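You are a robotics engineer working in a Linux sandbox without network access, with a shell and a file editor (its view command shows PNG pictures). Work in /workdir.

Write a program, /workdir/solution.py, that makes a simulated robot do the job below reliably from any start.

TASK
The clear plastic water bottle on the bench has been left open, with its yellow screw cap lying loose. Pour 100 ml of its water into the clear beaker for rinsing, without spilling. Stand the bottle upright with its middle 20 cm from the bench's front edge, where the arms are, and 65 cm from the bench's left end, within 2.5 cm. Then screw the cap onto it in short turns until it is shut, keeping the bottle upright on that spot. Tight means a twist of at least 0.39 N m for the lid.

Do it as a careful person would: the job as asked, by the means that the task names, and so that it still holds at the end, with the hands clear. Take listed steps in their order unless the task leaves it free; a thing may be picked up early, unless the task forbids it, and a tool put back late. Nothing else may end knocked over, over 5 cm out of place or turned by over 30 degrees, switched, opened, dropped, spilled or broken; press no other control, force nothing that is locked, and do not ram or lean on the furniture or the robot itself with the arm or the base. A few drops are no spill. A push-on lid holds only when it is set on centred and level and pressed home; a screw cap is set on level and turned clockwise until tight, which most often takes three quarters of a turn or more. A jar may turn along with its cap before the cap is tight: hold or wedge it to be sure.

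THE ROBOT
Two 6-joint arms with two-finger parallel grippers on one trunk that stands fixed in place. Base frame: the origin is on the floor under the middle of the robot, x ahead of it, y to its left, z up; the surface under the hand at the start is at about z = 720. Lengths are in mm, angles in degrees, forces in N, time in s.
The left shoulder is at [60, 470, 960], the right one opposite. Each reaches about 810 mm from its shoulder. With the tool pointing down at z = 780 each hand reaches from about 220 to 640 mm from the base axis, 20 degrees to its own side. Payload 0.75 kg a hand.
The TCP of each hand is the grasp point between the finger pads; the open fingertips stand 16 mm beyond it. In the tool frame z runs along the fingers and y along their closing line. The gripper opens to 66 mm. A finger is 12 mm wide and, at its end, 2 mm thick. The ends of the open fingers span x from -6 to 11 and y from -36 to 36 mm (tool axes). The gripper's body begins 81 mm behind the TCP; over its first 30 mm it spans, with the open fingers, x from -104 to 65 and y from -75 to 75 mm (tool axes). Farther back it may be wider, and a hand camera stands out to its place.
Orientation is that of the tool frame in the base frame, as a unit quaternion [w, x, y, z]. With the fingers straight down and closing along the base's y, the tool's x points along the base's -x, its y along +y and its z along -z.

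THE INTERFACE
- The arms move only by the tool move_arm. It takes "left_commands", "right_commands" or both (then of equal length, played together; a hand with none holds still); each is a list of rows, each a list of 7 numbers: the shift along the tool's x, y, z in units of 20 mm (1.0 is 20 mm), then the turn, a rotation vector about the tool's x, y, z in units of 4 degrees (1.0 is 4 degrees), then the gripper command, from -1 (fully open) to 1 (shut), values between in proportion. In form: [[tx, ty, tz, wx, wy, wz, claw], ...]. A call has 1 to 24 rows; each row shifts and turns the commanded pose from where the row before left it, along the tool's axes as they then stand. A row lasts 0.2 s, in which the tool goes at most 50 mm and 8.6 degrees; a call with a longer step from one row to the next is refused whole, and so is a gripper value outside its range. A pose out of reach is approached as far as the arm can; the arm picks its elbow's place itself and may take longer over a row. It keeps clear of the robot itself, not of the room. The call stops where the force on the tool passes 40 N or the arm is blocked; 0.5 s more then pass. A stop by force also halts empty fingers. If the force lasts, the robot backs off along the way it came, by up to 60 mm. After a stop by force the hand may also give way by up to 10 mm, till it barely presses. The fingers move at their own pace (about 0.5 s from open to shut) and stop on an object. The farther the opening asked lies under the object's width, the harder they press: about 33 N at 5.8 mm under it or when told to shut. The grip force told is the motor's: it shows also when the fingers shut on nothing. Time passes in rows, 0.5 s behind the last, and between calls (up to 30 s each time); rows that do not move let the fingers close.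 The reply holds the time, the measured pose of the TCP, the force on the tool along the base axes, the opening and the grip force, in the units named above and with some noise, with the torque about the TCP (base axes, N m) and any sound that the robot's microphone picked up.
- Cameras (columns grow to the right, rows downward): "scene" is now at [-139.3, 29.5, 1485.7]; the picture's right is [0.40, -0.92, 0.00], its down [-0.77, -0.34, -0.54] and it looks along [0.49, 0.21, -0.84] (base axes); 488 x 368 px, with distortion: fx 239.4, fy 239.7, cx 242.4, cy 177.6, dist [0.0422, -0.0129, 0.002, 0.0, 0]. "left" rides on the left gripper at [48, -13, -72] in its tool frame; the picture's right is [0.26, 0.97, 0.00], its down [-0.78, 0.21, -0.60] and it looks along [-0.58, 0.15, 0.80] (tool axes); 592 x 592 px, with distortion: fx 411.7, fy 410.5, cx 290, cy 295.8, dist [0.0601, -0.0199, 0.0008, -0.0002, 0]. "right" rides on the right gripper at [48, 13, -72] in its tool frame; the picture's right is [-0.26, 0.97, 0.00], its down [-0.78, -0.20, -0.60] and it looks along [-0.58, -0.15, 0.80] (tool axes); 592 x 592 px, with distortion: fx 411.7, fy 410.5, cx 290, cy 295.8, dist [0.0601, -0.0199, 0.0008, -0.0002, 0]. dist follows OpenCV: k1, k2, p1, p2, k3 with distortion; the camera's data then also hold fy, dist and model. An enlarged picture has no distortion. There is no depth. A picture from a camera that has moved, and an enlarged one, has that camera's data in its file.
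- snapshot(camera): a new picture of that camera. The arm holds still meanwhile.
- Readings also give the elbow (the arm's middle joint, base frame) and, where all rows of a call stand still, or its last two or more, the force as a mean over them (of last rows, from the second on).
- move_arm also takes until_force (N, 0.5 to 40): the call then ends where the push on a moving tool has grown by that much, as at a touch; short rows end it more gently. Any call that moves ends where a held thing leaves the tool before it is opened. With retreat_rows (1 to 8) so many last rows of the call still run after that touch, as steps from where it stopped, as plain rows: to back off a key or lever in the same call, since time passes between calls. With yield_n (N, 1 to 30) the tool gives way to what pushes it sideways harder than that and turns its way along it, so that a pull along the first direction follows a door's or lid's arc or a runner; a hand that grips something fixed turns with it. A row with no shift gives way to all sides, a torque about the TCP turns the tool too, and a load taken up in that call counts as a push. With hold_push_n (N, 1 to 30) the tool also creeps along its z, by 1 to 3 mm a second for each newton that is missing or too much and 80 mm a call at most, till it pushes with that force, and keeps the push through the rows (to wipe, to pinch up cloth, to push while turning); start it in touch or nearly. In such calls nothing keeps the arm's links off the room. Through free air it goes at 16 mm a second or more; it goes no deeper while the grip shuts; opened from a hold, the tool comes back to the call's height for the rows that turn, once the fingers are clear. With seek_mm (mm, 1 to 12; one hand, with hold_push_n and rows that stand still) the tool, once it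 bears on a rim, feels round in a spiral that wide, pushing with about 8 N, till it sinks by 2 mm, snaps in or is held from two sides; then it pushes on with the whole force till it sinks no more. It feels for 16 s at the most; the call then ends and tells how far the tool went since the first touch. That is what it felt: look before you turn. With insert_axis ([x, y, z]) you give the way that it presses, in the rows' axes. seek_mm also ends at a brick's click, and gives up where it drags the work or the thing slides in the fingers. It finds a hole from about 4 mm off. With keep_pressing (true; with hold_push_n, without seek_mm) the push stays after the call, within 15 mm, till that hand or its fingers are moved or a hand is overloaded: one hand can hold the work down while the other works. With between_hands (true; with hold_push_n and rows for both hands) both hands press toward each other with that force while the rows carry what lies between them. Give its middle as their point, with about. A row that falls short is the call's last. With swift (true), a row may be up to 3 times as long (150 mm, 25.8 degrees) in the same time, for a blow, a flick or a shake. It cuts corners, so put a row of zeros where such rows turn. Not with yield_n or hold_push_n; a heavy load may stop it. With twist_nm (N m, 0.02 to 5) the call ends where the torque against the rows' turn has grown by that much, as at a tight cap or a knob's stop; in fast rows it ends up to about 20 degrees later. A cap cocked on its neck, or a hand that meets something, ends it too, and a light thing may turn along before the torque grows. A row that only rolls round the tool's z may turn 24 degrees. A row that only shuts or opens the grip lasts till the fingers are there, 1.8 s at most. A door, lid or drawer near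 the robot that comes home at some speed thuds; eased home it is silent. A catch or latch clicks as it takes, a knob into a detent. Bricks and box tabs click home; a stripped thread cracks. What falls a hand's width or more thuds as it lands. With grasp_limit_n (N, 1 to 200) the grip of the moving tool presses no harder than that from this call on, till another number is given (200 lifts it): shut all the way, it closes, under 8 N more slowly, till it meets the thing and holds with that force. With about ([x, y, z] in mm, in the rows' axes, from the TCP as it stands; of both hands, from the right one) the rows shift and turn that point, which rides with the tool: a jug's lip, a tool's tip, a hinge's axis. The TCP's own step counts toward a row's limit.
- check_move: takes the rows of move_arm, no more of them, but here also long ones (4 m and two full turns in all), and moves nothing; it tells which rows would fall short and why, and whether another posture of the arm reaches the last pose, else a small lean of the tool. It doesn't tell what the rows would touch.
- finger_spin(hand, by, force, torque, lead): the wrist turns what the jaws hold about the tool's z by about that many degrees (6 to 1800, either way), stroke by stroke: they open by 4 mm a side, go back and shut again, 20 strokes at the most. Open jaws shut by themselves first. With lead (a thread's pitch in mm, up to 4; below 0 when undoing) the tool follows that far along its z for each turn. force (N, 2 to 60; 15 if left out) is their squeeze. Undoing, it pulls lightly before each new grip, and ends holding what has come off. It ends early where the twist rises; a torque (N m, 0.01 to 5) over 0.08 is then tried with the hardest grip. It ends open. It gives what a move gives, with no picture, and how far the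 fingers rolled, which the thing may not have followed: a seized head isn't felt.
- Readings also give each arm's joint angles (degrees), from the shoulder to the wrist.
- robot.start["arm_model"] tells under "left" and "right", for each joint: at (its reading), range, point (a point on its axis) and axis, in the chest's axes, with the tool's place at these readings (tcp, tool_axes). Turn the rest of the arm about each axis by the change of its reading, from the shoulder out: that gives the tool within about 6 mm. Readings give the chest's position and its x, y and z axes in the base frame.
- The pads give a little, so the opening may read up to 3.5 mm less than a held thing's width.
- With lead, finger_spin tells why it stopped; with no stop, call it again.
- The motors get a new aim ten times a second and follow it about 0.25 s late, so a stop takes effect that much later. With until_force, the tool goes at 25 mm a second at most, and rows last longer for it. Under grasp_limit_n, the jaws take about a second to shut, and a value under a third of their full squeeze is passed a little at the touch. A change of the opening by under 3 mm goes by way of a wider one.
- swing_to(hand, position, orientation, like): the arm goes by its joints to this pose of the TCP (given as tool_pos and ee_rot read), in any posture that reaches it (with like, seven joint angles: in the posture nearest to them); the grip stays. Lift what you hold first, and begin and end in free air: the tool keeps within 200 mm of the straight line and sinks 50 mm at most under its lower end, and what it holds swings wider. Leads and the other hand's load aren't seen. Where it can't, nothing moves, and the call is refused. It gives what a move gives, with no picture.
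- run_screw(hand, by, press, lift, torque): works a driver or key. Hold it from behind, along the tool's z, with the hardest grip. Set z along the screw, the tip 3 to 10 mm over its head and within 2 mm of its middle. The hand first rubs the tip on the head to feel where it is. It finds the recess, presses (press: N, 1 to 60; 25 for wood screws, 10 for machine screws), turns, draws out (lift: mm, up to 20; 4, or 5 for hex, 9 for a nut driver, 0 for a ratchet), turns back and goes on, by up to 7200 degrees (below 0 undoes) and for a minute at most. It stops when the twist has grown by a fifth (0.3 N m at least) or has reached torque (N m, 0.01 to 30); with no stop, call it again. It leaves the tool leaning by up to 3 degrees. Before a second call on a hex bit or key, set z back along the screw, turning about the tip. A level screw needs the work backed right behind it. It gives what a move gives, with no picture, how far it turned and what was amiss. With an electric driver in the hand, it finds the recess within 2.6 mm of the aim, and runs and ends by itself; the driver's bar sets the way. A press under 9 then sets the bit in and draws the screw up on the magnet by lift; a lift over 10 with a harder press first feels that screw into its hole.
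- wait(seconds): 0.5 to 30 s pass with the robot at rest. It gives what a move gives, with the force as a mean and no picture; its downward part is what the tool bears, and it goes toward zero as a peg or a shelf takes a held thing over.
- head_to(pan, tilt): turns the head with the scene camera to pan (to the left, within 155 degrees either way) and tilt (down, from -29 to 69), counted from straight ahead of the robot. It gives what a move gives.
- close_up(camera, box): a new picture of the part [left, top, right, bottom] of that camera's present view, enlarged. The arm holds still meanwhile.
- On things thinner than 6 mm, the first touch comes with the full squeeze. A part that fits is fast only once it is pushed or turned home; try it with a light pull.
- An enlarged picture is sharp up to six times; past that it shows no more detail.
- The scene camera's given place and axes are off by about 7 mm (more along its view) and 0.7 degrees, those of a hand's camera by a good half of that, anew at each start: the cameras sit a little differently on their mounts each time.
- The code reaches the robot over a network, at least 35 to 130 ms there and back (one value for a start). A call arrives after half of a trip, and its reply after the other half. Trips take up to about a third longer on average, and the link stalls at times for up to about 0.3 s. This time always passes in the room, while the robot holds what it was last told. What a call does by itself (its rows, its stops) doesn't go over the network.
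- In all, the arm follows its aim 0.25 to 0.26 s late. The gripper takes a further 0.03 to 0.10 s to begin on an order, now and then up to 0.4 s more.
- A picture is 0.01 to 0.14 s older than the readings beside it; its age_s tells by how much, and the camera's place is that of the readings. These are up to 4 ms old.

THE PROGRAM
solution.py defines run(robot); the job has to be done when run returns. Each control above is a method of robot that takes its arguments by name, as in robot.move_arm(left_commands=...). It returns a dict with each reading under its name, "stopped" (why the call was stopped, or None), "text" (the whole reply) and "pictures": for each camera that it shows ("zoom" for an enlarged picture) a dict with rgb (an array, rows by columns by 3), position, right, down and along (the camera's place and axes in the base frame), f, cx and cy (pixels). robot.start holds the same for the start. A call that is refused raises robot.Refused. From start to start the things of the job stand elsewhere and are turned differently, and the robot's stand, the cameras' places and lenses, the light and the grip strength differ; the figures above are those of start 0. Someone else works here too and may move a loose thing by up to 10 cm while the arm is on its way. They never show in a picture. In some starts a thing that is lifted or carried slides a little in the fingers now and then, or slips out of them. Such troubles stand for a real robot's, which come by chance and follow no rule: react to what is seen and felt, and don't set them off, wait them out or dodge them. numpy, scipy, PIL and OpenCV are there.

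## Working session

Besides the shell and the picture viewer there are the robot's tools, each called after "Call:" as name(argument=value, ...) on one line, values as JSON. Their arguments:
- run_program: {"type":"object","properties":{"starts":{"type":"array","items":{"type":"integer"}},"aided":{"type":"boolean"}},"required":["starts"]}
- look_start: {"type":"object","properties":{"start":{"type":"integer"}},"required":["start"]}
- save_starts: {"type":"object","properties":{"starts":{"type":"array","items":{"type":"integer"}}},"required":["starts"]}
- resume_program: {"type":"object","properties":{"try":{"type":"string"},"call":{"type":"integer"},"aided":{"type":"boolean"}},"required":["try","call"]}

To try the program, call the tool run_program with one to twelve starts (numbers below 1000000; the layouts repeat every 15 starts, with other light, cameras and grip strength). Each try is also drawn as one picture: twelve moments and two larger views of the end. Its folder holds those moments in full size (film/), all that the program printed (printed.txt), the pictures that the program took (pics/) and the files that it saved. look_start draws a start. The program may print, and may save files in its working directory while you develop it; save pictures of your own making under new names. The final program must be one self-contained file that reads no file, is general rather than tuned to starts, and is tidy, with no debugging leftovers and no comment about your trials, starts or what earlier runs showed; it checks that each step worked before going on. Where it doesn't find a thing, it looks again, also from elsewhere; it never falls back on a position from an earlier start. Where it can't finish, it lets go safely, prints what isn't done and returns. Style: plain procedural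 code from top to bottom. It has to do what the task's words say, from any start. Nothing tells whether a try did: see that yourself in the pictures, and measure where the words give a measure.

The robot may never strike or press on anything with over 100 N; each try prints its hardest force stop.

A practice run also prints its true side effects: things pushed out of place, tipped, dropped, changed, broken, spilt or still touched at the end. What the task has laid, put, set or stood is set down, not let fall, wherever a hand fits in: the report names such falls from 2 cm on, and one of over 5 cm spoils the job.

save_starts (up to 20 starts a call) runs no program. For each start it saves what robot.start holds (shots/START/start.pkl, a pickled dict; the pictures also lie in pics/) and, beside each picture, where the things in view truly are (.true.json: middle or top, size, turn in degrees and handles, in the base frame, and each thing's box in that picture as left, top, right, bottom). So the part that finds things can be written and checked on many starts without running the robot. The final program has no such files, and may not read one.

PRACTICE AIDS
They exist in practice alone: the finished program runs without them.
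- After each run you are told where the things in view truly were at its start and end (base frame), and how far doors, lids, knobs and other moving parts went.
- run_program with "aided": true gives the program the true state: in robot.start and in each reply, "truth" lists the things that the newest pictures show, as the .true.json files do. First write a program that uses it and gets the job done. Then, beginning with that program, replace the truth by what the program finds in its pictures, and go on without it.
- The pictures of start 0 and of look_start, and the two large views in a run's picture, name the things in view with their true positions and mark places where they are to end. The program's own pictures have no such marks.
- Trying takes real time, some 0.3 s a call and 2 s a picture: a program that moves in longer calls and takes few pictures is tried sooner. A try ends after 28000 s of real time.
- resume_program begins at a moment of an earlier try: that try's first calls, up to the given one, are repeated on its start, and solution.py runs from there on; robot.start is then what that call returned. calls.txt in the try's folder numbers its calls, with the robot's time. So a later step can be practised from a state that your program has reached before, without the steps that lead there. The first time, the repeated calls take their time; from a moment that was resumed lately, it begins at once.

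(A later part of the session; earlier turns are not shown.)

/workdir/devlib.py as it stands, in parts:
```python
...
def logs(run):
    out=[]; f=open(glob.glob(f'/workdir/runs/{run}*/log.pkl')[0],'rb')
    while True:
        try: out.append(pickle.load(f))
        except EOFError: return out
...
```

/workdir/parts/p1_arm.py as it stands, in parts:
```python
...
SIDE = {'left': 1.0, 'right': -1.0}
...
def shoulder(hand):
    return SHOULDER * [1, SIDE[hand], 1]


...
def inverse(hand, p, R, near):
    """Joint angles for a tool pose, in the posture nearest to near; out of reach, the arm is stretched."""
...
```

```bash
cd /workdir && for s in 27 29 40; do echo == $s; grep "KEPT seated" -A200 runs/019_start$s/notes.txt | grep -v "  T  " | cut -c1-110 | awk '/wind/{printf "%s/%s ", $3,$4; w=1; next} {if(w){print ""; w=0}; print}'; done; cat t36.py
```

```text
== 27
KEPT seated call 293
 421.0 confirm shut bottle [-2.4  0.3] 1.00
 427.9 confirm shut bottle [0. 0.] 1.00
 439.4 glide [0.42 0.5  0.34]
 439.4 back [-0.39 -0.52  1.87] [ 0.42  0.5  -1.86]
 443.6 stroke 0 True 0.27 0.02 [ 1.47  0.6  -0.77] [401.64   5.94 825.8 ]
 449.0 back [-0.16  2.01 -5.01] [0.56 0.71 0.75]
 453.3 stroke 1 True 0.39 0.00 [ 1.52 -0.23 -3.61] [401.62   5.95 826.  ]
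 463.9 back [-0.75  0.64 -7.77] [-0.96 -0.07 -4.72]
 468.5 stroke 2 True 0.76 0.11 [ 1.56 -0.31  1.7 ] [402.     5.76 825.91]
 474.6 back [ 1.94 -1.17  1.89] [ 0.39 -0.5   1.19]
 478.9 stroke 3 True 0.12 -0.15 [  0.36   4.43 -10.01] [400.9    6.67 825.66]
 488.5 back [-2.21  2.52 -9.38] [ 1.06 -1.5  -0.42]
 492.8 stroke 4 True 0.27 -0.03 [ 0.61  3.42 -2.33] [401.37   6.37 825.62]
 497.7 back [-2.64  4.01 -6.33] [ 0.67 -0.8   1.3 ]
 502.1 stroke 5 True 0.21 -0.06 [ 0.92  1.67 -4.61] [401.44   6.43 825.72]
 509.4 back [ 0.52 -0.24 -6.05] [ 0.73 -0.18  1.3 ]
 513.7 stroke 6 True 1.20 0.22 [ 0.87  2.47 -9.04] [400.83   6.84 825.54]
 520.2 back [ -0.69   5.12 -13.15] [ 0.7   0.03 -0.33]
 524.2 STOPPED move_arm stopped in row 4 (left hand): the torque grew by the amount asked; the commanded pose 
 524.2 stroke 7 False 25.28 -0.15 [ 2.53 -2.46 -1.63] [402.3    6.03 825.72]
0.10/-0.02 0.40/-0.35 0.52/-0.47 0.53/-0.52 0.53/-0.55 0.54/-0.58 0.53/-0.60 0.54/-0.59 0.46/-0.54 0.55/-0.58 
 543.9 back [ 2.9  -1.04  3.55] [-0.2  -0.39 -2.43]
 547.0 STOPPED move_arm stopped in row 3 (left hand): the torque grew by the amount asked; the commanded pose 
 547.0 stroke 8 False 32.30 -0.41 [ 0.98 -2.51  4.26] [402.35   6.45 825.66]
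-0.10/0.20 0.14/-0.14 0.48/-0.38 0.56/-0.55 0.61/-0.62 0.64/-0.66 
  T tight 555.3 bottle 402,6,827 t1 y89; beaker 534,-35,767 t0 y149; lid 404,6,930 t1 y60;
KEPT tight call 440
 573.9 find shut bottle [396.5   4. ] 1.00
 573.9 end 7.22
  T end 573.9 bottle 400,5,826 t0 y90; beaker 534,-35,767 t0 y149; lid 400,5,930 t0 y60;
== 29
KEPT seated call 300
 435.0 confirm shut bottle [-3.6  0. ] 1.00
 440.9 confirm shut bottle [0.6 0. ] 1.00
 449.4 glide [ 0.86 -0.3  -0.11]
 449.4 back [-0.83  0.34  2.31] [ 0.86 -0.3  -2.31]
 453.6 stroke 0 True 0.55 0.02 [ 0.71  0.58 -1.54] [341.14   6.19 825.52]
 459.5 back [-0.53  2.9  -8.85] [0.68 0.81 1.86]
 463.7 stroke 1 True 0.13 -0.08 [ 0.51 -0.84 -7.09] [340.75   6.39 825.62]
 470.2 back [-1.15 -0.79 -6.7 ] [ 0.88 -0.51  1.99]
 474.9 stroke 2 True 0.19 -0.03 [ 0.18  2.03 -7.64] [340.12   6.98 825.33]
 483.8 back [ 1.28  2.23 -5.88] [-1.03 -0.78 -0.91]
 488.0 stroke 3 True 0.16 -0.10 [ 1.03  0.83 -2.31] [340.45   6.61 825.22]
 493.8 back [ 1.34  4.68 -7.41] [0.14 0.66 2.79]
 498.1 stroke 4 True -0.18 -0.09 [ 0.49 -1.21 -6.78] [340.23   6.69 825.32]
 504.0 back [ -0.32   0.06 -10.55] [-0.16  0.63 -2.04]
 508.4 stroke 5 True 0.21 -0.05 [ 0.42 -1.02 -3.73] [339.82   6.78 825.44]
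 516.6 back [ 1.98  1.14 -5.19] [ 0.09  0.01 -2.2 ]
 521.2 stroke 6 True 1.15 0.28 [ 0.47  0.56 -2.43] [339.91   6.89 825.14]
 525.5 back [-0.39  4.09 -6.27] [0.2  0.19 1.1 ]
 529.3 STOPPED move_arm stopped in row 4 (left hand): the torque grew by the amount asked; the commanded pose 
 529.3 stroke 7 False 25.09 -0.12 [ 3.41 -2.27 -5.64] [342.06   6.03 825.36]
0.04/0.00 0.45/-0.31 0.44/-0.41 0.46/-0.42 0.57/-0.51 0.60/-0.56 0.72/-0.62 
 546.6 back [ 3.45 -0.51 -1.8 ] [-1.57  0.52 -2.56]
 549.8 STOPPED move_arm stopped in row 3 (left hand): the torque grew by the amount asked; the commanded pose 
 549.8 stroke 8 False 32.36 -0.50 [ 2.4  -1.93  2.01] [342.77   6.27 825.67]
-0.21/0.24 0.14/0.00 0.50/-0.29 0.49/-0.54 0.49/-0.51 0.60/-0.63 0.68/-0.64 
  T tight 559.3 bottle 347,7,827 t1 y20; beaker 429,110,767 t0 y-161; lid 349,6,930 t1 y50;
KEPT tight call 429
 577.7 find shut bottle [338.    3.5] 1.00
 577.7 end 7.97
  T end 577.7 bottle 345,7,826 t0 y20; beaker 429,110,767 t0 y-161; lid 345,7,930 t0 y50;
== 40
KEPT seated call 289
 424.5 confirm shut bottle [-2.4  0.3] 1.00
 429.7 confirm shut bottle [-0.9  0.9] 1.00
 450.3 glide [-0.47 -0.77  3.82]
 450.3 back [ 0.5   0.81 -1.62] [-0.47 -0.77  1.62]
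 454.7 stroke 0 True 0.67 0.00 [ 1.15  3.5  -8.73] [446.44   9.9  825.65]
 460.7 back [  0.44   3.22 -13.93] [-0.07  0.8  -0.86]
 465.3 stroke 1 True 0.69 0.03 [ 1.84  0.92 -4.93] [446.62   9.69 825.64]
 473.2 back [-0.75  0.   -9.86] [-0.34  0.01  0.16]
 477.8 stroke 2 True 0.80 0.04 [ 1.74  2.2  -4.  ] [446.82   9.58 825.63]
 484.6 back [  0.61   2.83 -10.45] [-0.46  0.59  2.04]
 489.1 stroke 3 True 0.40 -0.09 [ 1.42  2.79 -9.55] [446.82   9.58 825.73]
 495.1 back [ -1.66   1.3  -14.82] [ 0.15  0.62 -1.1 ]
 499.8 stroke 4 True 0.46 0.05 [ 2.22  2.31 -8.66] [447.31   9.19 825.74]
 509.1 back [ -0.32   1.1  -13.12] [-0.66  0.03 -1.42]
 513.4 stroke 5 True 0.60 0.00 [ 1.57  3.09 -4.87] [447.12   9.4  825.65]
 521.1 back [ 0.94  2.67 -6.97] [-0.45  0.89 -2.22]
 525.6 stroke 6 True 0.85 0.04 [ 2.23  2.36 -3.55] [447.11   9.3  825.55]
 535.6 back [ 1.85  3.55 -8.86] [-2.04 -1.33 -0.53]
 540.2 STOPPED move_arm stopped in row 8 (left hand): the torque grew by the amount asked; the commanded pose 
 540.2 stroke 7 False 8.39 -0.14 [ 3.34  1.64 -1.1 ] [447.29   9.19 825.45]
0.17/-0.16 0.47/-0.42 0.60/-0.59 0.62/-0.49 0.68/-0.49 
 551.2 back [ 3.04  3.16 -1.63] [-0.34  0.05 -0.45]
 554.5 STOPPED move_arm stopped in row 3 (left hand): the torque grew by the amount asked; the commanded pose 
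 554.5 stroke 8 False 32.99 -0.37 [ 1.94 -1.8   3.29] [448.22   9.14 825.69]
-0.09/0.15 0.15/-0.08 0.51/-0.41 0.67/-0.59 
  T tight 560.7 bottle 454,9,827 t1 y-116; beaker 569,1,767 t0 y-146; lid 455,8,930 t1 y45;
KEPT tight call 429
 579.5 find shut bottle [442.5   7.5] 1.00
 579.5 end 2.82
  T end 579.5 bottle 452,8,826 t0 y-111; beaker 569,1,767 t0 y-146; lid 452,8,930 t0 y50;
from devlib import *
run,hand,t0,t1=sys.argv[1],sys.argv[2],float(sys.argv[3]),float(sys.argv[4]); every=int(sys.argv[5]) if len(sys.argv)>5 else 1
L=logs(run)
for i,(l,n) in enumerate(zip(L,L[1:])):
    r=l['reading']
    if t0<r['t']<t1 and (hand+'_commands' in l['args'] or i%every==0):
        q=np.delete(np.array(r[hand+'_joint angles']),2); qc=inverse(hand,*n['cmd'][hand],q)
        print('%.1f'%r['t'],'*' if hand+'_commands' in l['args'] else ' ',q,np.round(qc-q,1),r[hand+'_tool_pos'],r[hand+'_force'],r[hand+'_gripper_width'])
```

```bash
cd /workdir && python3 t36.py 019_start40 left 420 490 100 | cut -c1-170; for s in 21 24 26; do echo == $s; grep "KEPT seated" -A200 runs/017_start$s/notes.txt | grep -E "back|stroke" | cut -c1-80 | head -8; done
```

```text
420.9 * [52.5 41.4 42.7 -7.3 77.4 22.2] [ 0.2 -2.3  0.2 -0.3 -0.3  0.2] [447.6, 5.2, 988.9] [16.6, -22.0, 6.5] 49.2
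421.7 * [52.5 41.4 42.9 -7.3 77.3 22.2] [ 0.2 -2.3 -0.  -0.3 -0.2  0.2] [447.5, 5.2, 987.6] [17.5, -21.9, 7.0] 49.2
422.7 * [52.7 40.4 42.9 -7.8 77.3 22.3] [ 0.2 -3.  -0.2 -0.  -0.3  0.3] [447.2, 5.4, 998.3] [17.4, -22.8, 4.1] 49.2
423.4 * [52.7 39.2 42.9 -7.5 77.2 22.3] [ 0.1 -2.9 -0.2 -0.  -0.3  0.3] [445.7, 5.2, 1011.1] [14.7, -18.7, 2.5] 49.2
426.2 * [52.7 39.3 53.1 -7.7 68.6 23.5] [ 0.2 -1.5 -0.2 -0.2 -0.2  0.2] [444.2, 7.0, 955.0] [11.7, -13.8, 4.7] 49.2
427.0 * [52.8 39.3 53.2 -8.  68.5 23.6] [ 0.2 -2.7 -0.4 -0.1 -0.1  0.4] [444.1, 7.2, 954.5] [1.5, -1.0, -6.5] 49.2
427.8 * [52.9 37.8 53.2 -7.9 68.5 23.8] [ 0.2 -2.9 -0.6 -0.1 -0.2  0.2] [442.9, 6.1, 970.0] [4.2, -4.3, -6.0] 49.2
428.6 * [52.9 37.7 53.1 -8.1 68.5 23.8] [ 0.2 -2.9 -0.5  0.2 -0.4  0. ] [443.2, 6.2, 971.8] [9.1, -12.4, -1.6] 49.2
430.8 * [53.  37.6 53.3 -7.8 67.8 23.7] [-0.  -2.9  0.   0.  -0.5  0. ] [443.3, 3.9, 972.6] [19.0, -26.4, 4.7] 49.2
431.6 * [52.9 37.5 54.  -7.5 67.4 23.6] [ 0.  -2.7 -0.2 -0.3 -0.1  0.3] [442.0, 4.3, 969.5] [17.8, -26.4, 4.1] 49.2
432.4 * [52.9 37.4 54.2 -7.9 67.5 23.9] [-0.  -2.6 -0.3 -0.3 -0.1  0.2] [442.7, 6.1, 968.6] [12.5, -16.6, 0.9] 49.2
433.2 * [52.9 37.4 54.2 -7.9 67.3 23.9] [ 0.  -2.4  0.  -0.4 -0.3  0.4] [443.1, 5.7, 968.9] [14.9, -21.9, 4.6] 49.2
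434.2 * [52.9 37.4 54.7 -8.3 67.1 24.3] [ 0.  -2.1 -0.2 -0.1 -0.2  0. ] [443.3, 7.0, 966.7] [3.4, -5.7, -1.0] 49.2
435.1 * [52.9 37.4 55.  -8.2 66.4 24. ] [-0.  -1.6 -0.6  0.2  0.3 -0. ] [443.6, 6.0, 965.7] [3.1, -5.1, -0.7] 49.2
435.8 * [52.9 37.4 55.  -8.2 66.6 24. ] [-0.  -1.3 -0.4  0.3  0.  -0. ] [443.5, 6.6, 965.0] [10.5, -15.0, 4.1] 49.2
436.6 * [52.9 37.4 55.1 -7.8 66.6 24. ] [-0.  -1.1 -0.2  0.  -0.3 -0.1] [442.4, 5.8, 964.6] [0.5, 0.3, 1.1] 49.2
437.4 * [52.9 37.4 55.7 -7.8 65.8 23.8] [-0.  -0.9 -0.4 -0.1  0.1  0. ] [442.4, 5.5, 961.3] [6.5, -9.5, 5.8] 49.2
438.2 * [52.9 37.4 56.  -8.4 65.6 24.4] [ 0.  -0.7 -0.3  0.2  0.  -0.2] [443.8, 6.9, 959.5] [2.2, -2.0, 1.7] 49.2
439.0 * [52.9 37.4 56.4 -8.2 65.1 24.2] [ 0.  -0.5 -0.6  0.2  0.4 -0.2] [443.1, 6.6, 957.1] [6.4, -9.0, 6.4] 49.2
439.8 * [52.9 37.7 56.4 -7.7 65.4 23.6] [ 0.  -0.6 -0.3 -0.1 -0.2  0.3] [441.2, 6.3, 954.4] [-16.5, 21.4, -4.6] 49.2
440.5 * [52.9 37.7 56.7 -8.  64.8 24.2] [ 0.  -0.6 -0.2 -0.1 -0.1  0.1] [442.8, 5.9, 953.2] [4.7, -7.0, 6.2] 49.2
441.3 * [52.9 37.7 56.7 -8.  64.7 24.2] [ 0.  -0.5  0.4 -0.2 -0.6  0.2] [442.9, 6.0, 952.9] [1.0, -1.9, 4.9] 49.2
442.1 * [52.9 37.8 58.  -8.1 63.6 24.3] [ 0.  -0.5 -0.2 -0.3 -0.   0.3] [442.2, 6.6, 945.7] [5.4, -6.4, 6.1] 49.2
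442.9 * [52.9 37.8 58.  -8.1 63.6 24.3] [ 0.  -0.5 -0.7 -0.3  0.4  0.2] [442.2, 6.7, 945.5] [-5.6, 7.1, -0.3] 49.2
443.7 * [52.9 37.8 57.6 -8.1 64.3 24.3] [ 0.  -0.5 -1.  -0.3  0.3  0.1] [441.7, 7.8, 947.0] [-15.7, 19.2, -5.9] 49.2
444.4 * [52.9 37.8 57.1 -8.2 64.6 24.3] [-0.  -0.5 -0.7 -0.1 -0.2 -0.1] [442.8, 6.8, 950.1] [-15.1, 20.6, -5.5] 49.2
445.2 * [52.9 37.8 57.  -8.3 64.5 24.3] [ 0.  -0.5 -0.2 -0.1 -0.5 -0. ] [443.2, 6.7, 950.6] [-5.2, 7.5, 0.9] 49.2
446.0 * [52.9 37.8 57.3 -8.3 63.9 24.4] [ 0.  -0.6  0.   0.1 -0.4 -0.1] [443.6, 5.9, 948.9] [5.5, -6.8, 6.7] 49.2
446.8 * [52.9 37.9 57.8 -8.1 63.4 24.3] [-0.  -0.8 -0.4  0.1  0.2 -0.1] [443.1, 5.5, 946.0] [6.7, -9.0, 5.8] 49.2
447.6 * [52.9 37.8 57.9 -7.9 63.8 24.2] [-0.  -0.8 -0.8 -0.   0.4  0. ] [441.4, 6.8, 944.8] [-6.7, 8.6, -3.3] 49.2
448.4 * [52.9 37.8 57.  -7.8 64.7 24. ] [-0.1 -0.9 -0.4 -0.3 -0.3  0.4] [441.8, 6.4, 950.2] [-13.7, 18.6, -6.2] 49.2
449.4 * [52.9 37.9 57.  -8.2 63.9 24.5] [-0.1 -1.  -0.2 -0.2  0.   0.2] [444.4, 5.2, 950.6] [7.4, -10.9, 6.3] 49.2
450.3 * [52.9 37.9 58.  -8.4 63.5 24.6] [-0.  -1.2 -0.7 -0.   0.4 -0. ] [443.1, 7.2, 944.9] [1.3, -0.9, 0.2] 49.2
451.1 * [52.8 38.5 57.6 -8.4 64.2 24.6] [ 0.1 -0.5 -0.3 -0.  -0.3 -0. ] [443.0, 8.4, 939.4] [-16.2, 20.1, -4.5] 49.2
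452.5 * [52.9 38.7 57.5 -8.6 64.  24.8] [-0.  -0.7 -0.2  0.2 -0.1 -0.2] [443.5, 7.6, 938.3] [7.6, -8.6, 8.3] 29.5
454.7 * [ 48.   38.5  58.    6.2  63.6 -19.7] [ 0.2 -0.4 -0.8  0.3  0.3 -0.3] [446.4, 11.2, 937.4] [-16.9, 20.6, 0.5] 29.5
456.2 * [ 48.   38.5  57.8   6.4  63.8 -20. ] [ 0.2 -0.4 -0.6  0.1  0.1 -0. ] [446.0, 10.8, 937.7] [-16.4, 18.8, -3.4] 49.7
458.4 * [52.7 38.7 58.6 -8.2 63.2 24.1] [ 0.2 -0.7 -1.3 -0.1  0.7  0.2] [443.3, 9.4, 932.1] [-3.7, 7.6, -2.9] 49.7
459.1 * [52.9 38.7 57.5 -8.3 64.2 24.3] [ 0.1 -1.5 -0.8  0.  -0.   0.2] [442.8, 8.1, 938.2] [-1.1, 2.1, -2.4] 49.7
459.9 * [52.9 38.7 57.5 -8.3 64.1 24.4] [ 0.2 -2.6 -0.5  0.1 -0.5  0.1] [442.6, 6.9, 938.5] [6.2, -9.4, -2.5] 49.7
460.7 * [53.  37.9 57.5 -8.3 63.7 24.6] [ 0.1 -2.9  0.1  0.2 -0.5 -0.1] [442.7, 5.6, 947.0] [15.2, -19.6, 0.7] 49.7
461.7 * [52.9 38.3 57.6 -8.  63.4 24.6] [ 0.2 -0.3 -0.  -0.1 -0.2 -0.1] [442.4, 4.6, 942.6] [1.5, -2.5, 5.6] 49.7
463.1 * [52.8 38.3 57.8 -8.3 63.  24.7] [ 0.3 -0.3 -0.2  0.2  0.2 -0.2] [444.3, 5.5, 941.8] [7.6, -9.0, 10.8] 30.4
465.3 * [ 48.2  38.1  58.2   6.3  62.7 -19.5] [ 0.1 -0.  -0.8  0.6  0.5 -0.6] [446.9, 8.8, 940.9] [-13.2, 16.4, 0.4] 30.4
466.7 * [ 48.3  38.5  58.2   6.7  63.  -20. ] [ 0.  -0.4 -0.8  0.2  0.2 -0.1] [444.5, 7.8, 936.9] [-14.0, 17.6, -3.2] 49.3
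469.0 * [52.8 38.6 58.1 -7.8 63.2 23.8] [ 0.2 -0.6 -0.6 -0.3  0.   0.6] [442.1, 6.3, 935.8] [-11.7, 17.0, -3.7] 49.3
469.8 * [52.8 38.6 58.  -7.9 63.5 24.4] [ 0.3 -1.2 -0.7 -0.4 -0.   0.4] [442.2, 6.8, 936.5] [-10.8, 15.2, -6.5] 49.3
470.8 * [53.  38.6 57.4 -8.5 63.9 24.7] [ 0.1 -2.3 -0.1 -0.1 -0.4  0.2] [443.1, 6.5, 939.9] [4.1, -4.1, -2.8] 49.3
471.6 * [53.  38.3 57.4 -8.3 63.8 24.4] [ 0.1 -2.9  0.  -0.1 -0.4  0.2] [442.0, 5.2, 943.2] [16.4, -21.4, 0.1] 49.3
472.4 * [53.  37.9 57.9 -8.2 63.3 24.4] [-0.1 -2.9 -0.1  0.2 -0.1  0. ] [441.8, 5.0, 945.5] [17.1, -25.0, 2.5] 49.3
473.2 * [52.8 37.7 58.1 -8.1 63.2 24.3] [-0.1 -2.8 -0.2  0.2 -0.   0. ] [443.0, 6.4, 945.6] [17.3, -25.8, 2.2] 49.3
474.2 * [52.8 37.8 58.3 -7.8 63.1 24.2] [-0.1  0.  -0.4 -0.1  0.1  0.1] [442.5, 6.3, 943.7] [2.0, -4.8, 7.0] 49.3
475.6 * [52.8 38.  58.1 -7.9 63.3 24.1] [-0.1 -0.2 -0.2 -0.  -0.1  0.2] [442.7, 6.5, 942.0] [-6.5, 7.7, 3.3] 29.8
477.8 * [ 48.   38.   58.3   6.5  63.  -19.6] [-0.  -0.1 -0.5  0.5  0.2 -0.7] [446.9, 10.1, 941.4] [-4.1, 4.4, 3.4] 29.8
479.2 * [ 48.   38.3  58.3   7.   63.3 -20.2] [-0.  -0.4 -0.5  0.  -0.1 -0.1] [445.4, 10.1, 937.7] [-13.8, 14.8, -2.8] 49.9
481.4 * [52.4 38.5 58.5 -7.5 63.2 23.7] [ 0.3 -0.7 -0.6 -0.3  0.   0.3] [443.6, 9.2, 934.8] [-14.4, 19.2, -5.4] 49.9
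482.2 * [52.8 38.5 57.9 -8.2 63.6 24.2] [ 0.2 -1.2 -0.5 -0.2 -0.1  0.5] [443.1, 7.3, 938.3] [-0.3, 1.6, 0.8] 49.9
483.0 * [52.9 38.5 57.9 -8.2 63.5 24.3] [ 0.2 -2.1 -0.4 -0.3 -0.1  0.6] [442.4, 6.7, 938.3] [-3.6, 6.7, -5.9] 49.9
483.8 * [52.9 38.2 58.  -8.3 63.2 24.5] [ 0.2 -2.8 -0.4 -0.3 -0.   0.5] [443.3, 6.2, 942.1] [18.5, -23.9, 2.7] 49.9
484.6 * [52.9 38.  58.  -8.4 63.1 24.6] [ 0.2 -2.8 -0.4  0.1  0.3  0.3] [443.1, 5.8, 943.3] [9.8, -11.4, -4.7] 49.9
485.6 * [53.  38.7 57.9 -8.2 63.5 24.6] [ 0.1 -0.6 -0.3 -0.1 -0.1  0.3] [441.7, 6.3, 936.3] [-15.4, 22.2, -4.7] 49.9
486.9 * [52.9 38.8 57.9 -8.3 63.7 24.6] [ 0.2 -0.7 -0.3 -0.  -0.3  0.3] [442.2, 6.7, 935.9] [-13.7, 19.2, 0.0] 29.4
489.1 * [ 48.1  38.6  58.2   6.1  63.2 -19.9] [ 0.3 -0.4 -0.8  0.6  0.2  0.1] [446.6, 10.5, 935.4] [-16.3, 19.9, 0.2] 29.4
== 21
 409.0 back [ 2.61 -1.06  2.46] [ 0.67 -0.3   1.37]
 414.3 stroke 0 True 0.66 0.00 [ 2.59  0.14 -1.81] [400.18  52.72 824.82]
 419.6 back [  0.52   2.69 -11.92] [0.95 0.07 1.58]
 425.0 stroke 1 True 0.35 -0.05 [ 0.36  1.93 -1.09] [399.06  53.85 825.1 ]
 432.9 back [ 0.01 -0.78  3.6 ] [-0.82  0.81  0.36]
 438.3 stroke 2 True 0.20 -0.03 [ 1.55 -0.09 -1.92] [399.51  53.48 824.84]
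 443.6 back [ -1.74   4.04 -16.1 ] [ 0.17 -0.02  1.37]
 448.9 stroke 3 True 0.70 0.02 [0.45 0.46 0.04] [399.37  53.68 825.13]
== 24
 398.2 back [-0.38  0.5   1.39] [ 0.63 -0.05  0.14]
 403.8 stroke 0 True 0.39 -0.01 [-3.51  1.16  0.38] [353.07  12.93 829.22]
 411.7 back [-1.73  1.78  5.3 ] [-0.27 -0.23  0.73]
 417.1 stroke 1 True 0.15 -0.01 [-1.59 -1.01 -5.15] [354.16  11.52 827.2 ]
 424.8 back [  0.75   5.49 -11.54] [-0.57 -0.04 -2.1 ]
 430.0 stroke 2 True 0.46 0.01 [-2.5   0.67  2.01] [353.18  13.12 830.7 ]
 440.3 back [1.18 3.96 2.91] [ 0.43 -0.95  1.14]
 445.8 stroke 3 True 0.52 0.03 [-0.85 -1.79 -3.84] [354.86  12.01 829.2 ]
== 26
 371.8 back [ 1.29  0.7  -7.03] [-0.3   0.73 -0.43]
 376.9 stroke 0 True 0.28 0.05 [ 2.7  -2.13 -0.26] [452.42   9.95 825.  ]
 382.0 back [  1.97   1.45 -10.47] [-0.14  0.47  1.31]
 387.5 stroke 1 True 0.37 -0.03 [-1.35  2.03 -1.79] [449.81  11.95 825.1 ]
 397.1 back [-0.36  1.15  8.32] [-0.97  0.27 -6.08]
 402.5 stroke 2 True 0.90 0.09 [-1.3  -0.29  6.47] [449.13  12.37 825.14]
 407.6 back [-0.22  0.54 14.13] [ 0.78  0.86 -0.89]
 413.1 stroke 3 True 0.50 0.02 [ 1.23 -2.78  0.62] [450.63  11.12 824.77]
```

```bash
cd /workdir && cat > t42.py <<'E'
from devlib import *
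run,t0,t1=sys.argv[1],float(sys.argv[2]),float(sys.argv[3])
L=logs(run)
for i,(l,n) in enumerate(zip(L,L[1:])):
    r=l['reading']
    if t0<r['t']<t1:
        out=[]
        for hand in ('left','right'):
            q=np.delete(np.array(r[hand+'_joint angles']),2); qc=inverse(hand,*n['cmd'][hand],q)
            out+= [' '.join('%.1f'%v for v in q),'|',' '.join('%.1f'%v for v in qc-q),'||']
        print('%.1f'%r['t'],'S' if r['stopped'] else ' ',*out,r['left_gripper_width'])
E
python3 t42.py 019_start28 515 562; python3 - <<'E'
import sys; sys.path.insert(0,'/workdir')
from devlib import *
L=logs('019_start28')
for l in L:
    if l['reading']['stopped']: print(l['reading']['t'], l['reading']['stopped'])
E
```

```text
515.6   48.0 37.0 60.0 6.1 62.7 -21.6 | -0.1 -0.0 -1.2 0.6 0.6 -1.4 || 48.4 47.8 100.6 -3.8 -49.5 6.1 | 0.0 -0.7 -0.8 0.3 -0.4 0.4 || 30.7
517.0   48.0 37.2 59.6 6.5 63.2 -22.8 | -0.1 -0.2 -0.8 0.2 0.1 -0.2 || 48.4 47.8 100.6 -3.9 -49.5 6.2 | 0.0 -0.7 -0.8 0.4 -0.4 0.3 || 49.7
519.2   52.6 37.3 59.5 -8.3 63.4 21.8 | 0.1 -0.2 -1.0 -0.2 0.1 0.1 || 48.4 47.8 100.6 -3.9 -49.5 6.2 | 0.0 -0.7 -0.8 0.4 -0.4 0.3 || 49.7
520.0   52.7 37.7 59.3 -8.5 63.5 22.0 | -0.0 -0.3 -0.8 0.0 -0.0 -0.1 || 48.4 47.8 100.6 -3.9 -49.5 6.2 | 0.0 -0.7 -0.8 0.4 -0.4 0.3 || 49.7
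521.4   52.7 37.7 59.2 -8.4 63.5 22.0 | -0.0 -0.3 -0.7 -0.1 -0.0 -0.1 || 48.4 47.8 100.6 -3.9 -49.5 6.2 | 0.0 -0.7 -0.8 0.4 -0.4 0.3 || 30.1
522.8 S 51.3 37.4 60.0 -4.4 61.7 10.3 | -0.0 -0.0 -0.1 0.0 0.0 -0.0 || 48.2 47.8 100.6 -3.6 -49.4 6.7 | 0.2 -0.7 -0.8 0.1 -0.5 -0.2 || 30.1
524.1   51.3 37.4 60.0 -4.4 61.7 10.0 | -0.2 -0.1 0.0 0.7 -0.2 -1.6 || 48.2 47.8 100.6 -3.7 -49.4 6.7 | 0.2 -0.7 -0.8 0.2 -0.5 -0.2 || 30.1
525.2   51.0 37.3 60.0 -3.7 61.7 9.1 | -0.1 -0.0 0.1 0.6 -0.3 -2.6 || 48.2 47.8 100.6 -3.6 -49.4 6.7 | 0.2 -0.7 -0.8 0.1 -0.5 -0.2 || 30.1
526.4   50.8 37.3 60.0 -3.1 61.5 7.8 | -0.1 -0.1 0.2 0.7 -0.2 -3.2 || 48.2 47.8 100.6 -3.5 -49.3 6.7 | 0.2 -0.7 -0.8 -0.0 -0.6 -0.2 || 30.1
527.6   50.5 37.3 60.0 -2.4 61.3 6.0 | -0.0 -0.1 0.3 0.6 -0.1 -3.3 || 48.2 47.8 100.6 -3.4 -49.3 6.9 | 0.2 -0.7 -0.8 -0.1 -0.6 -0.4 || 30.1
528.7   50.4 37.3 60.0 -1.9 61.5 4.5 | -0.1 -0.1 0.3 0.8 -0.3 -3.7 || 48.2 47.8 100.6 -3.4 -49.3 6.7 | 0.2 -0.7 -0.8 -0.1 -0.6 -0.2 || 30.1
529.9   50.0 37.3 60.0 -0.8 61.5 2.0 | 0.1 -0.2 0.3 0.3 -0.3 -3.1 || 48.2 47.8 100.6 -3.4 -49.3 6.8 | 0.2 -0.7 -0.8 -0.1 -0.6 -0.3 || 30.1
531.1   49.9 37.3 60.0 -0.6 61.5 0.2 | -0.0 -0.2 0.3 0.8 -0.3 -3.2 || 48.2 47.8 100.6 -3.4 -49.3 6.8 | 0.2 -0.7 -0.8 -0.1 -0.6 -0.3 || 30.1
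532.3   49.7 37.3 60.1 0.1 61.4 -1.7 | -0.0 -0.1 0.2 0.8 -0.2 -3.2 || 48.2 47.7 100.6 -3.4 -49.3 6.9 | 0.2 -0.6 -0.8 -0.1 -0.6 -0.4 || 30.1
533.4   49.4 37.3 60.1 0.8 61.4 -4.5 | 0.1 -0.1 0.2 0.7 -0.1 -2.4 || 48.1 47.7 100.6 -3.4 -49.3 7.1 | 0.3 -0.6 -0.8 -0.1 -0.6 -0.6 || 29.8
534.6   49.4 37.3 60.1 1.0 61.4 -5.7 | -0.2 -0.1 0.1 1.2 -0.0 -3.0 || 48.1 47.7 100.6 -3.4 -49.3 7.0 | 0.3 -0.6 -0.8 -0.1 -0.6 -0.5 || 29.7
536.0   49.4 37.3 60.1 2.0 61.4 -8.0 | -0.2 -0.1 0.1 0.2 -0.0 -0.7 || 48.1 47.7 100.6 -3.6 -49.3 6.7 | 0.3 -0.6 -0.8 0.1 -0.6 -0.2 || 49.6
537.5   52.4 37.5 58.6 -8.2 63.6 21.9 | -0.0 0.7 -0.1 0.3 -0.2 -0.8 || 48.1 47.7 100.6 -3.6 -49.3 6.7 | 0.3 -0.6 -0.8 0.1 -0.6 -0.2 || 49.6
538.3   52.6 37.5 58.7 -8.4 63.5 22.2 | 0.0 0.4 0.7 0.3 -0.5 -1.1 || 48.1 47.7 100.6 -3.6 -49.3 6.6 | 0.3 -0.6 -0.8 0.1 -0.6 -0.1 || 49.6
539.1   52.7 37.5 59.3 -8.4 63.4 22.1 | -0.1 -0.1 1.2 0.3 -0.9 -1.1 || 48.1 47.7 100.6 -3.6 -49.3 6.6 | 0.3 -0.6 -0.8 0.1 -0.6 -0.1 || 49.6
539.9   52.7 37.5 59.5 -8.4 63.1 22.1 | -0.1 0.1 1.0 0.3 -0.6 -1.1 || 48.1 47.7 100.6 -3.6 -49.3 6.6 | 0.3 -0.6 -0.8 0.1 -0.6 -0.1 || 49.6
541.2   52.7 37.4 59.9 -8.5 62.7 22.1 | -0.1 0.2 0.6 0.4 -0.2 -1.1 || 48.1 47.7 100.6 -3.6 -49.3 6.6 | 0.3 -0.6 -0.8 0.1 -0.6 -0.1 || 29.1
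542.4 S 52.0 36.7 61.2 -6.4 61.4 16.6 | 0.0 -0.0 0.1 -0.1 -0.1 0.1 || 48.1 47.7 100.6 -3.4 -49.3 7.1 | 0.3 -0.6 -0.8 -0.1 -0.6 -0.6 || 28.4
543.6   52.0 36.8 61.0 -6.3 61.9 15.6 | -0.2 -0.3 0.5 0.4 -0.9 -0.8 || 48.1 47.7 100.6 -3.4 -49.2 6.9 | 0.3 -0.6 -0.8 -0.1 -0.7 -0.4 || 27.4
545.3   51.8 36.8 61.1 -6.0 61.3 14.1 | -0.2 -0.4 0.6 0.7 -0.5 -1.2 || 48.0 47.7 100.6 -3.3 -49.2 6.9 | 0.4 -0.6 -0.8 -0.2 -0.7 -0.4 || 27.0
546.5   51.6 36.8 61.1 -5.4 61.3 12.2 | -0.2 -0.4 0.7 0.8 -0.7 -1.1 || 48.0 47.7 100.6 -3.3 -49.2 7.0 | 0.4 -0.6 -0.8 -0.2 -0.7 -0.5 || 26.9
547.7   51.4 36.8 61.1 -4.7 61.2 10.2 | -0.2 -0.5 0.9 0.7 -0.8 -1.0 || 47.9 47.7 100.6 -3.2 -49.2 7.2 | 0.5 -0.6 -0.8 -0.3 -0.7 -0.7 || 26.3
548.8   51.1 36.7 61.2 -4.0 61.0 8.3 | -0.1 -0.5 0.9 0.6 -0.7 -1.0 || 47.9 47.7 100.6 -3.2 -49.2 7.3 | 0.5 -0.6 -0.8 -0.3 -0.7 -0.8 || 26.1
550.0   50.8 36.7 61.2 -3.3 60.8 6.4 | 0.0 -0.5 1.0 0.6 -0.6 -1.0 || 47.9 47.7 100.6 -3.1 -49.2 7.5 | 0.5 -0.6 -0.8 -0.4 -0.7 -1.0 || 26.0
551.2   50.7 36.7 61.2 -2.8 60.7 4.8 | -0.1 -0.6 1.1 0.8 -0.6 -1.3 || 47.9 47.7 100.6 -3.1 -49.2 7.5 | 0.5 -0.6 -0.8 -0.4 -0.7 -1.0 || 25.6
552.3   50.4 36.7 61.3 -2.0 60.6 3.2 | 0.0 -0.6 1.0 0.6 -0.6 -1.6 || 47.8 47.7 100.6 -3.1 -49.1 7.6 | 0.6 -0.6 -0.8 -0.4 -0.8 -1.1 || 25.3
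553.8 S 50.3 36.7 61.3 -1.1 60.9 0.2 | -0.0 -0.1 0.1 -0.0 -0.1 0.1 || 47.5 47.6 100.6 -2.8 -49.1 8.1 | 0.9 -0.5 -0.8 -0.7 -0.8 -1.6 || 0.0
555.0   50.2 36.7 61.4 -0.7 61.0 -1.4 | -0.1 -0.1 -0.0 0.2 -0.2 -0.2 || 47.5 47.6 100.6 -2.8 -49.1 8.0 | 0.9 -0.5 -0.8 -0.7 -0.8 -1.5 || 0.0
556.3   50.2 36.7 61.4 -0.6 60.8 -1.4 | -0.1 -0.1 -0.0 0.1 0.0 -0.2 || 47.5 47.6 100.6 -2.8 -49.1 8.0 | 0.9 -0.5 -0.8 -0.7 -0.8 -1.5 || 49.6
557.7   52.4 36.7 60.2 -8.3 62.9 21.4 | 0.1 1.0 -0.6 -0.0 0.1 0.4 || 47.5 47.6 100.6 -2.8 -49.0 8.0 | 0.9 -0.5 -0.8 -0.7 -0.9 -1.5 || 49.6
558.5   52.7 37.0 59.9 -8.5 63.0 21.9 | 0.1 1.0 -0.7 0.0 0.2 0.3 || 47.5 47.6 100.6 -2.8 -49.0 8.0 | 0.9 -0.5 -0.8 -0.7 -0.9 -1.5 || 49.6
559.2   52.7 37.1 59.5 -8.5 63.2 21.9 | 0.1 0.0 -0.3 0.0 0.0 0.3 || 47.5 47.6 100.6 -2.8 -49.0 8.0 | 0.9 -0.5 -0.8 -0.7 -0.9 -1.5 || 49.6
560.6   52.7 37.1 59.5 -8.4 63.3 21.9 | 0.1 0.0 -0.3 -0.1 -0.1 0.3 || 47.5 47.6 100.6 -2.8 -49.0 8.1 | 0.9 -0.5 -0.8 -0.7 -0.9 -1.6 || 0.1
522.8 stopped in row 3 (left hand): the torque grew by the amount asked; the commanded pose is now the measured one
542.4 stopped in row 3 (left hand): the torque grew by the amount asked; the commanded pose is now the measured one
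553.8 stopped in row 3 (left hand): the held thing left the tool; the commanded pose is now the measured one
```

```bash
cd /workdir && cat > t43.py <<'E'
from devlib import *
import glob,os
for run in sorted(glob.glob('runs/019_*'))+sorted(glob.glob('runs/017_*')):
    L=logs(os.path.basename(run))
    out={}
    for a,l,n in zip(L,L[1:],L[2:]):
        if l['reading']['stopped'] or 'seek_mm' in l['args']: break
        for hand in SIDE:
            if hand+'_commands' not in l['args']: continue
            r=l['reading']
            if hand+'_joint angles' not in a['reading']: continue
            q=np.delete(np.array(r[hand+'_joint angles']),2); q0=np.delete(np.array(a['reading'][hand+'_joint angles']),2)
            lag=inverse(hand,*n['cmd'][hand],q)-q
            reach=np.linalg.norm(np.array(r[hand+'_tool_pos'][:2])-shoulder(hand)[:2])
            load=hand=='right' and 50<r['right_gripper_width']<63.5
            if reach>480:
              for j in (1,2):
                if abs(q[j]-q0[j])>0.8: out.setdefault((hand,load,j,q[j]>q0[j]),[]).append(lag[j])
    print(os.path.basename(run),' | '.join('%s%s q%d %s'%(h[0],'L' if ld else '',j+1,'..'.join('%.1f'%np.median(out.get((h,ld,j,d),[np.nan])) for d in (False,True))) for h,ld in (('left',False),('right',False),('right',True)) for j in (1,2)))
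E
python3 t43.py; for s in 27 28 29 31 40; do echo == $s; grep -E " dip " runs/019_start$s/notes.txt | cut -c1-90 | sed -n '1p;4p;$p'; grep -E "TROUBLE|pour yaw" runs/019_start$s/notes.txt | head -3; done
```

```text
019_start27 l q2 -2.0..0.6 | l q3 -0.5..0.4 | r q2 -2.1..0.6 | r q3 -0.9..0.7 | rL q2 -3.1..-0.3 | rL q3 -1.2..-0.5
019_start28 l q2 -2.5..0.6 | l q3 -0.6..0.2 | r q2 -2.1..0.1 | r q3 -0.8..0.3 | rL q2 -3.1..-0.1 | rL q3 -1.0..-1.0
019_start29 l q2 -2.3..0.6 | l q3 -0.6..0.3 | r q2 -2.4..-0.0 | r q3 0.1..0.8 | rL q2 -3.1..-0.3 | rL q3 -0.8..-0.5
019_start31 l q2 -2.5..0.1 | l q3 -0.2..0.0 | r q2 -2.1..-0.2 | r q3 -0.7..0.3 | rL q2 -2.2..-0.5 | rL q3 -1.9..-2.5
019_start40 l q2 -2.8..0.5 | l q3 -0.2..0.4 | r q2 -2.2..0.1 | r q3 -0.6..0.6 | rL q2 -3.2..-0.5 | rL q3 -0.8..-0.7
017_start21 l q2 -2.1..0.4 | l q3 -0.4..0.6 | r q2 -2.0..-0.1 | r q3 -0.8..0.5 | rL q2 -3.1..-0.4 | rL q3 -1.1..-0.1
017_start22 l q2 -1.8..0.5 | l q3 -0.6..0.2 | r q2 -2.3..0.6 | r q3 -0.7..-0.2 | rL q2 -2.9..-0.3 | rL q3 -0.9..-0.3
017_start23 l q2 -1.8..0.6 | l q3 -0.4..-0.1 | r q2 -2.1..-0.2 | r q3 -0.6..0.2 | rL q2 -3.4..-0.5 | rL q3 -0.9..-0.1
017_start24 l q2 -1.9..0.4 | l q3 -0.3..0.9 | r q2 -2.0..-0.0 | r q3 -0.6..0.6 | rL q2 -3.0..-0.4 | rL q3 -0.9..-0.2
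017_start25 l q2 -2.1..0.4 | l q3 -0.2..1.0 | r q2 -2.2..-0.2 | r q3 -0.6..0.7 | rL q2 -3.5..-0.7 | rL q3 -0.8..-0.0
017_start26 l q2 -2.0..0.4 | l q3 -0.5..0.4 | r q2 -1.9..0.3 | r q3 -0.5..0.6 | rL q2 -2.7..-0.5 | rL q3 -1.1..-0.3
== 27
 196.1 dip 2.70 70.70 74.78 0.00 [0.93 0.88 2.69]
 228.5 dip 2.70 78.80 82.56 0.00 [-0.59 -0.09  2.46]
 303.1 dip -0.02 91.53 94.70 99.83 [-0.95  0.67  3.51]
 162.4 pour yaw 1.00 10
== 28
 197.1 dip 2.70 70.70 74.49 0.00 [ 2.14  0.17 -0.7 ]
 229.8 dip 2.70 78.80 82.33 0.00 [ 1.65 -0.29 -1.71]
 304.1 dip 0.24 91.43 94.27 98.83 [2.58 0.04 0.75]
 166.3 pour yaw 0.64 20
 560.6 TROUBLE the cap was missed
 587.3 TROUBLE the shut bottle is no longer where it was
== 29
 193.2 dip 2.70 70.70 74.71 0.00 [-2.25 -1.47 -1.24]
 225.7 dip 2.70 78.80 82.35 0.00 [-3.18 -1.82 -3.19]
 323.2 dip 0.19 92.60 94.69 101.50 [-0.51  6.11  2.78]
 157.9 pour yaw 1.00 25
== 31
 231.9 dip 2.70 70.70 73.70 0.00 [-1.98  1.54 -2.45]
 264.9 dip 2.70 78.80 81.25 0.00 [-1.11 -0.21 -3.25]
 435.0 dip 0.62 104.58 94.18 99.83 [ -4.8   -2.58 -10.46]
 199.4 pour yaw 0.31 25
 672.8 TROUBLE the cap was missed
 758.0 TROUBLE the cap was missed
== 40
 191.7 dip 2.70 70.70 74.28 0.00 [0.27 0.53 4.03]
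 224.6 dip 2.70 78.80 81.88 0.00 [-1.87 -0.63  3.14]
 316.1 dip 0.19 93.14 94.97 99.50 [ 0.65 -1.33 -5.06]
 157.8 pour yaw 1.00 15
```

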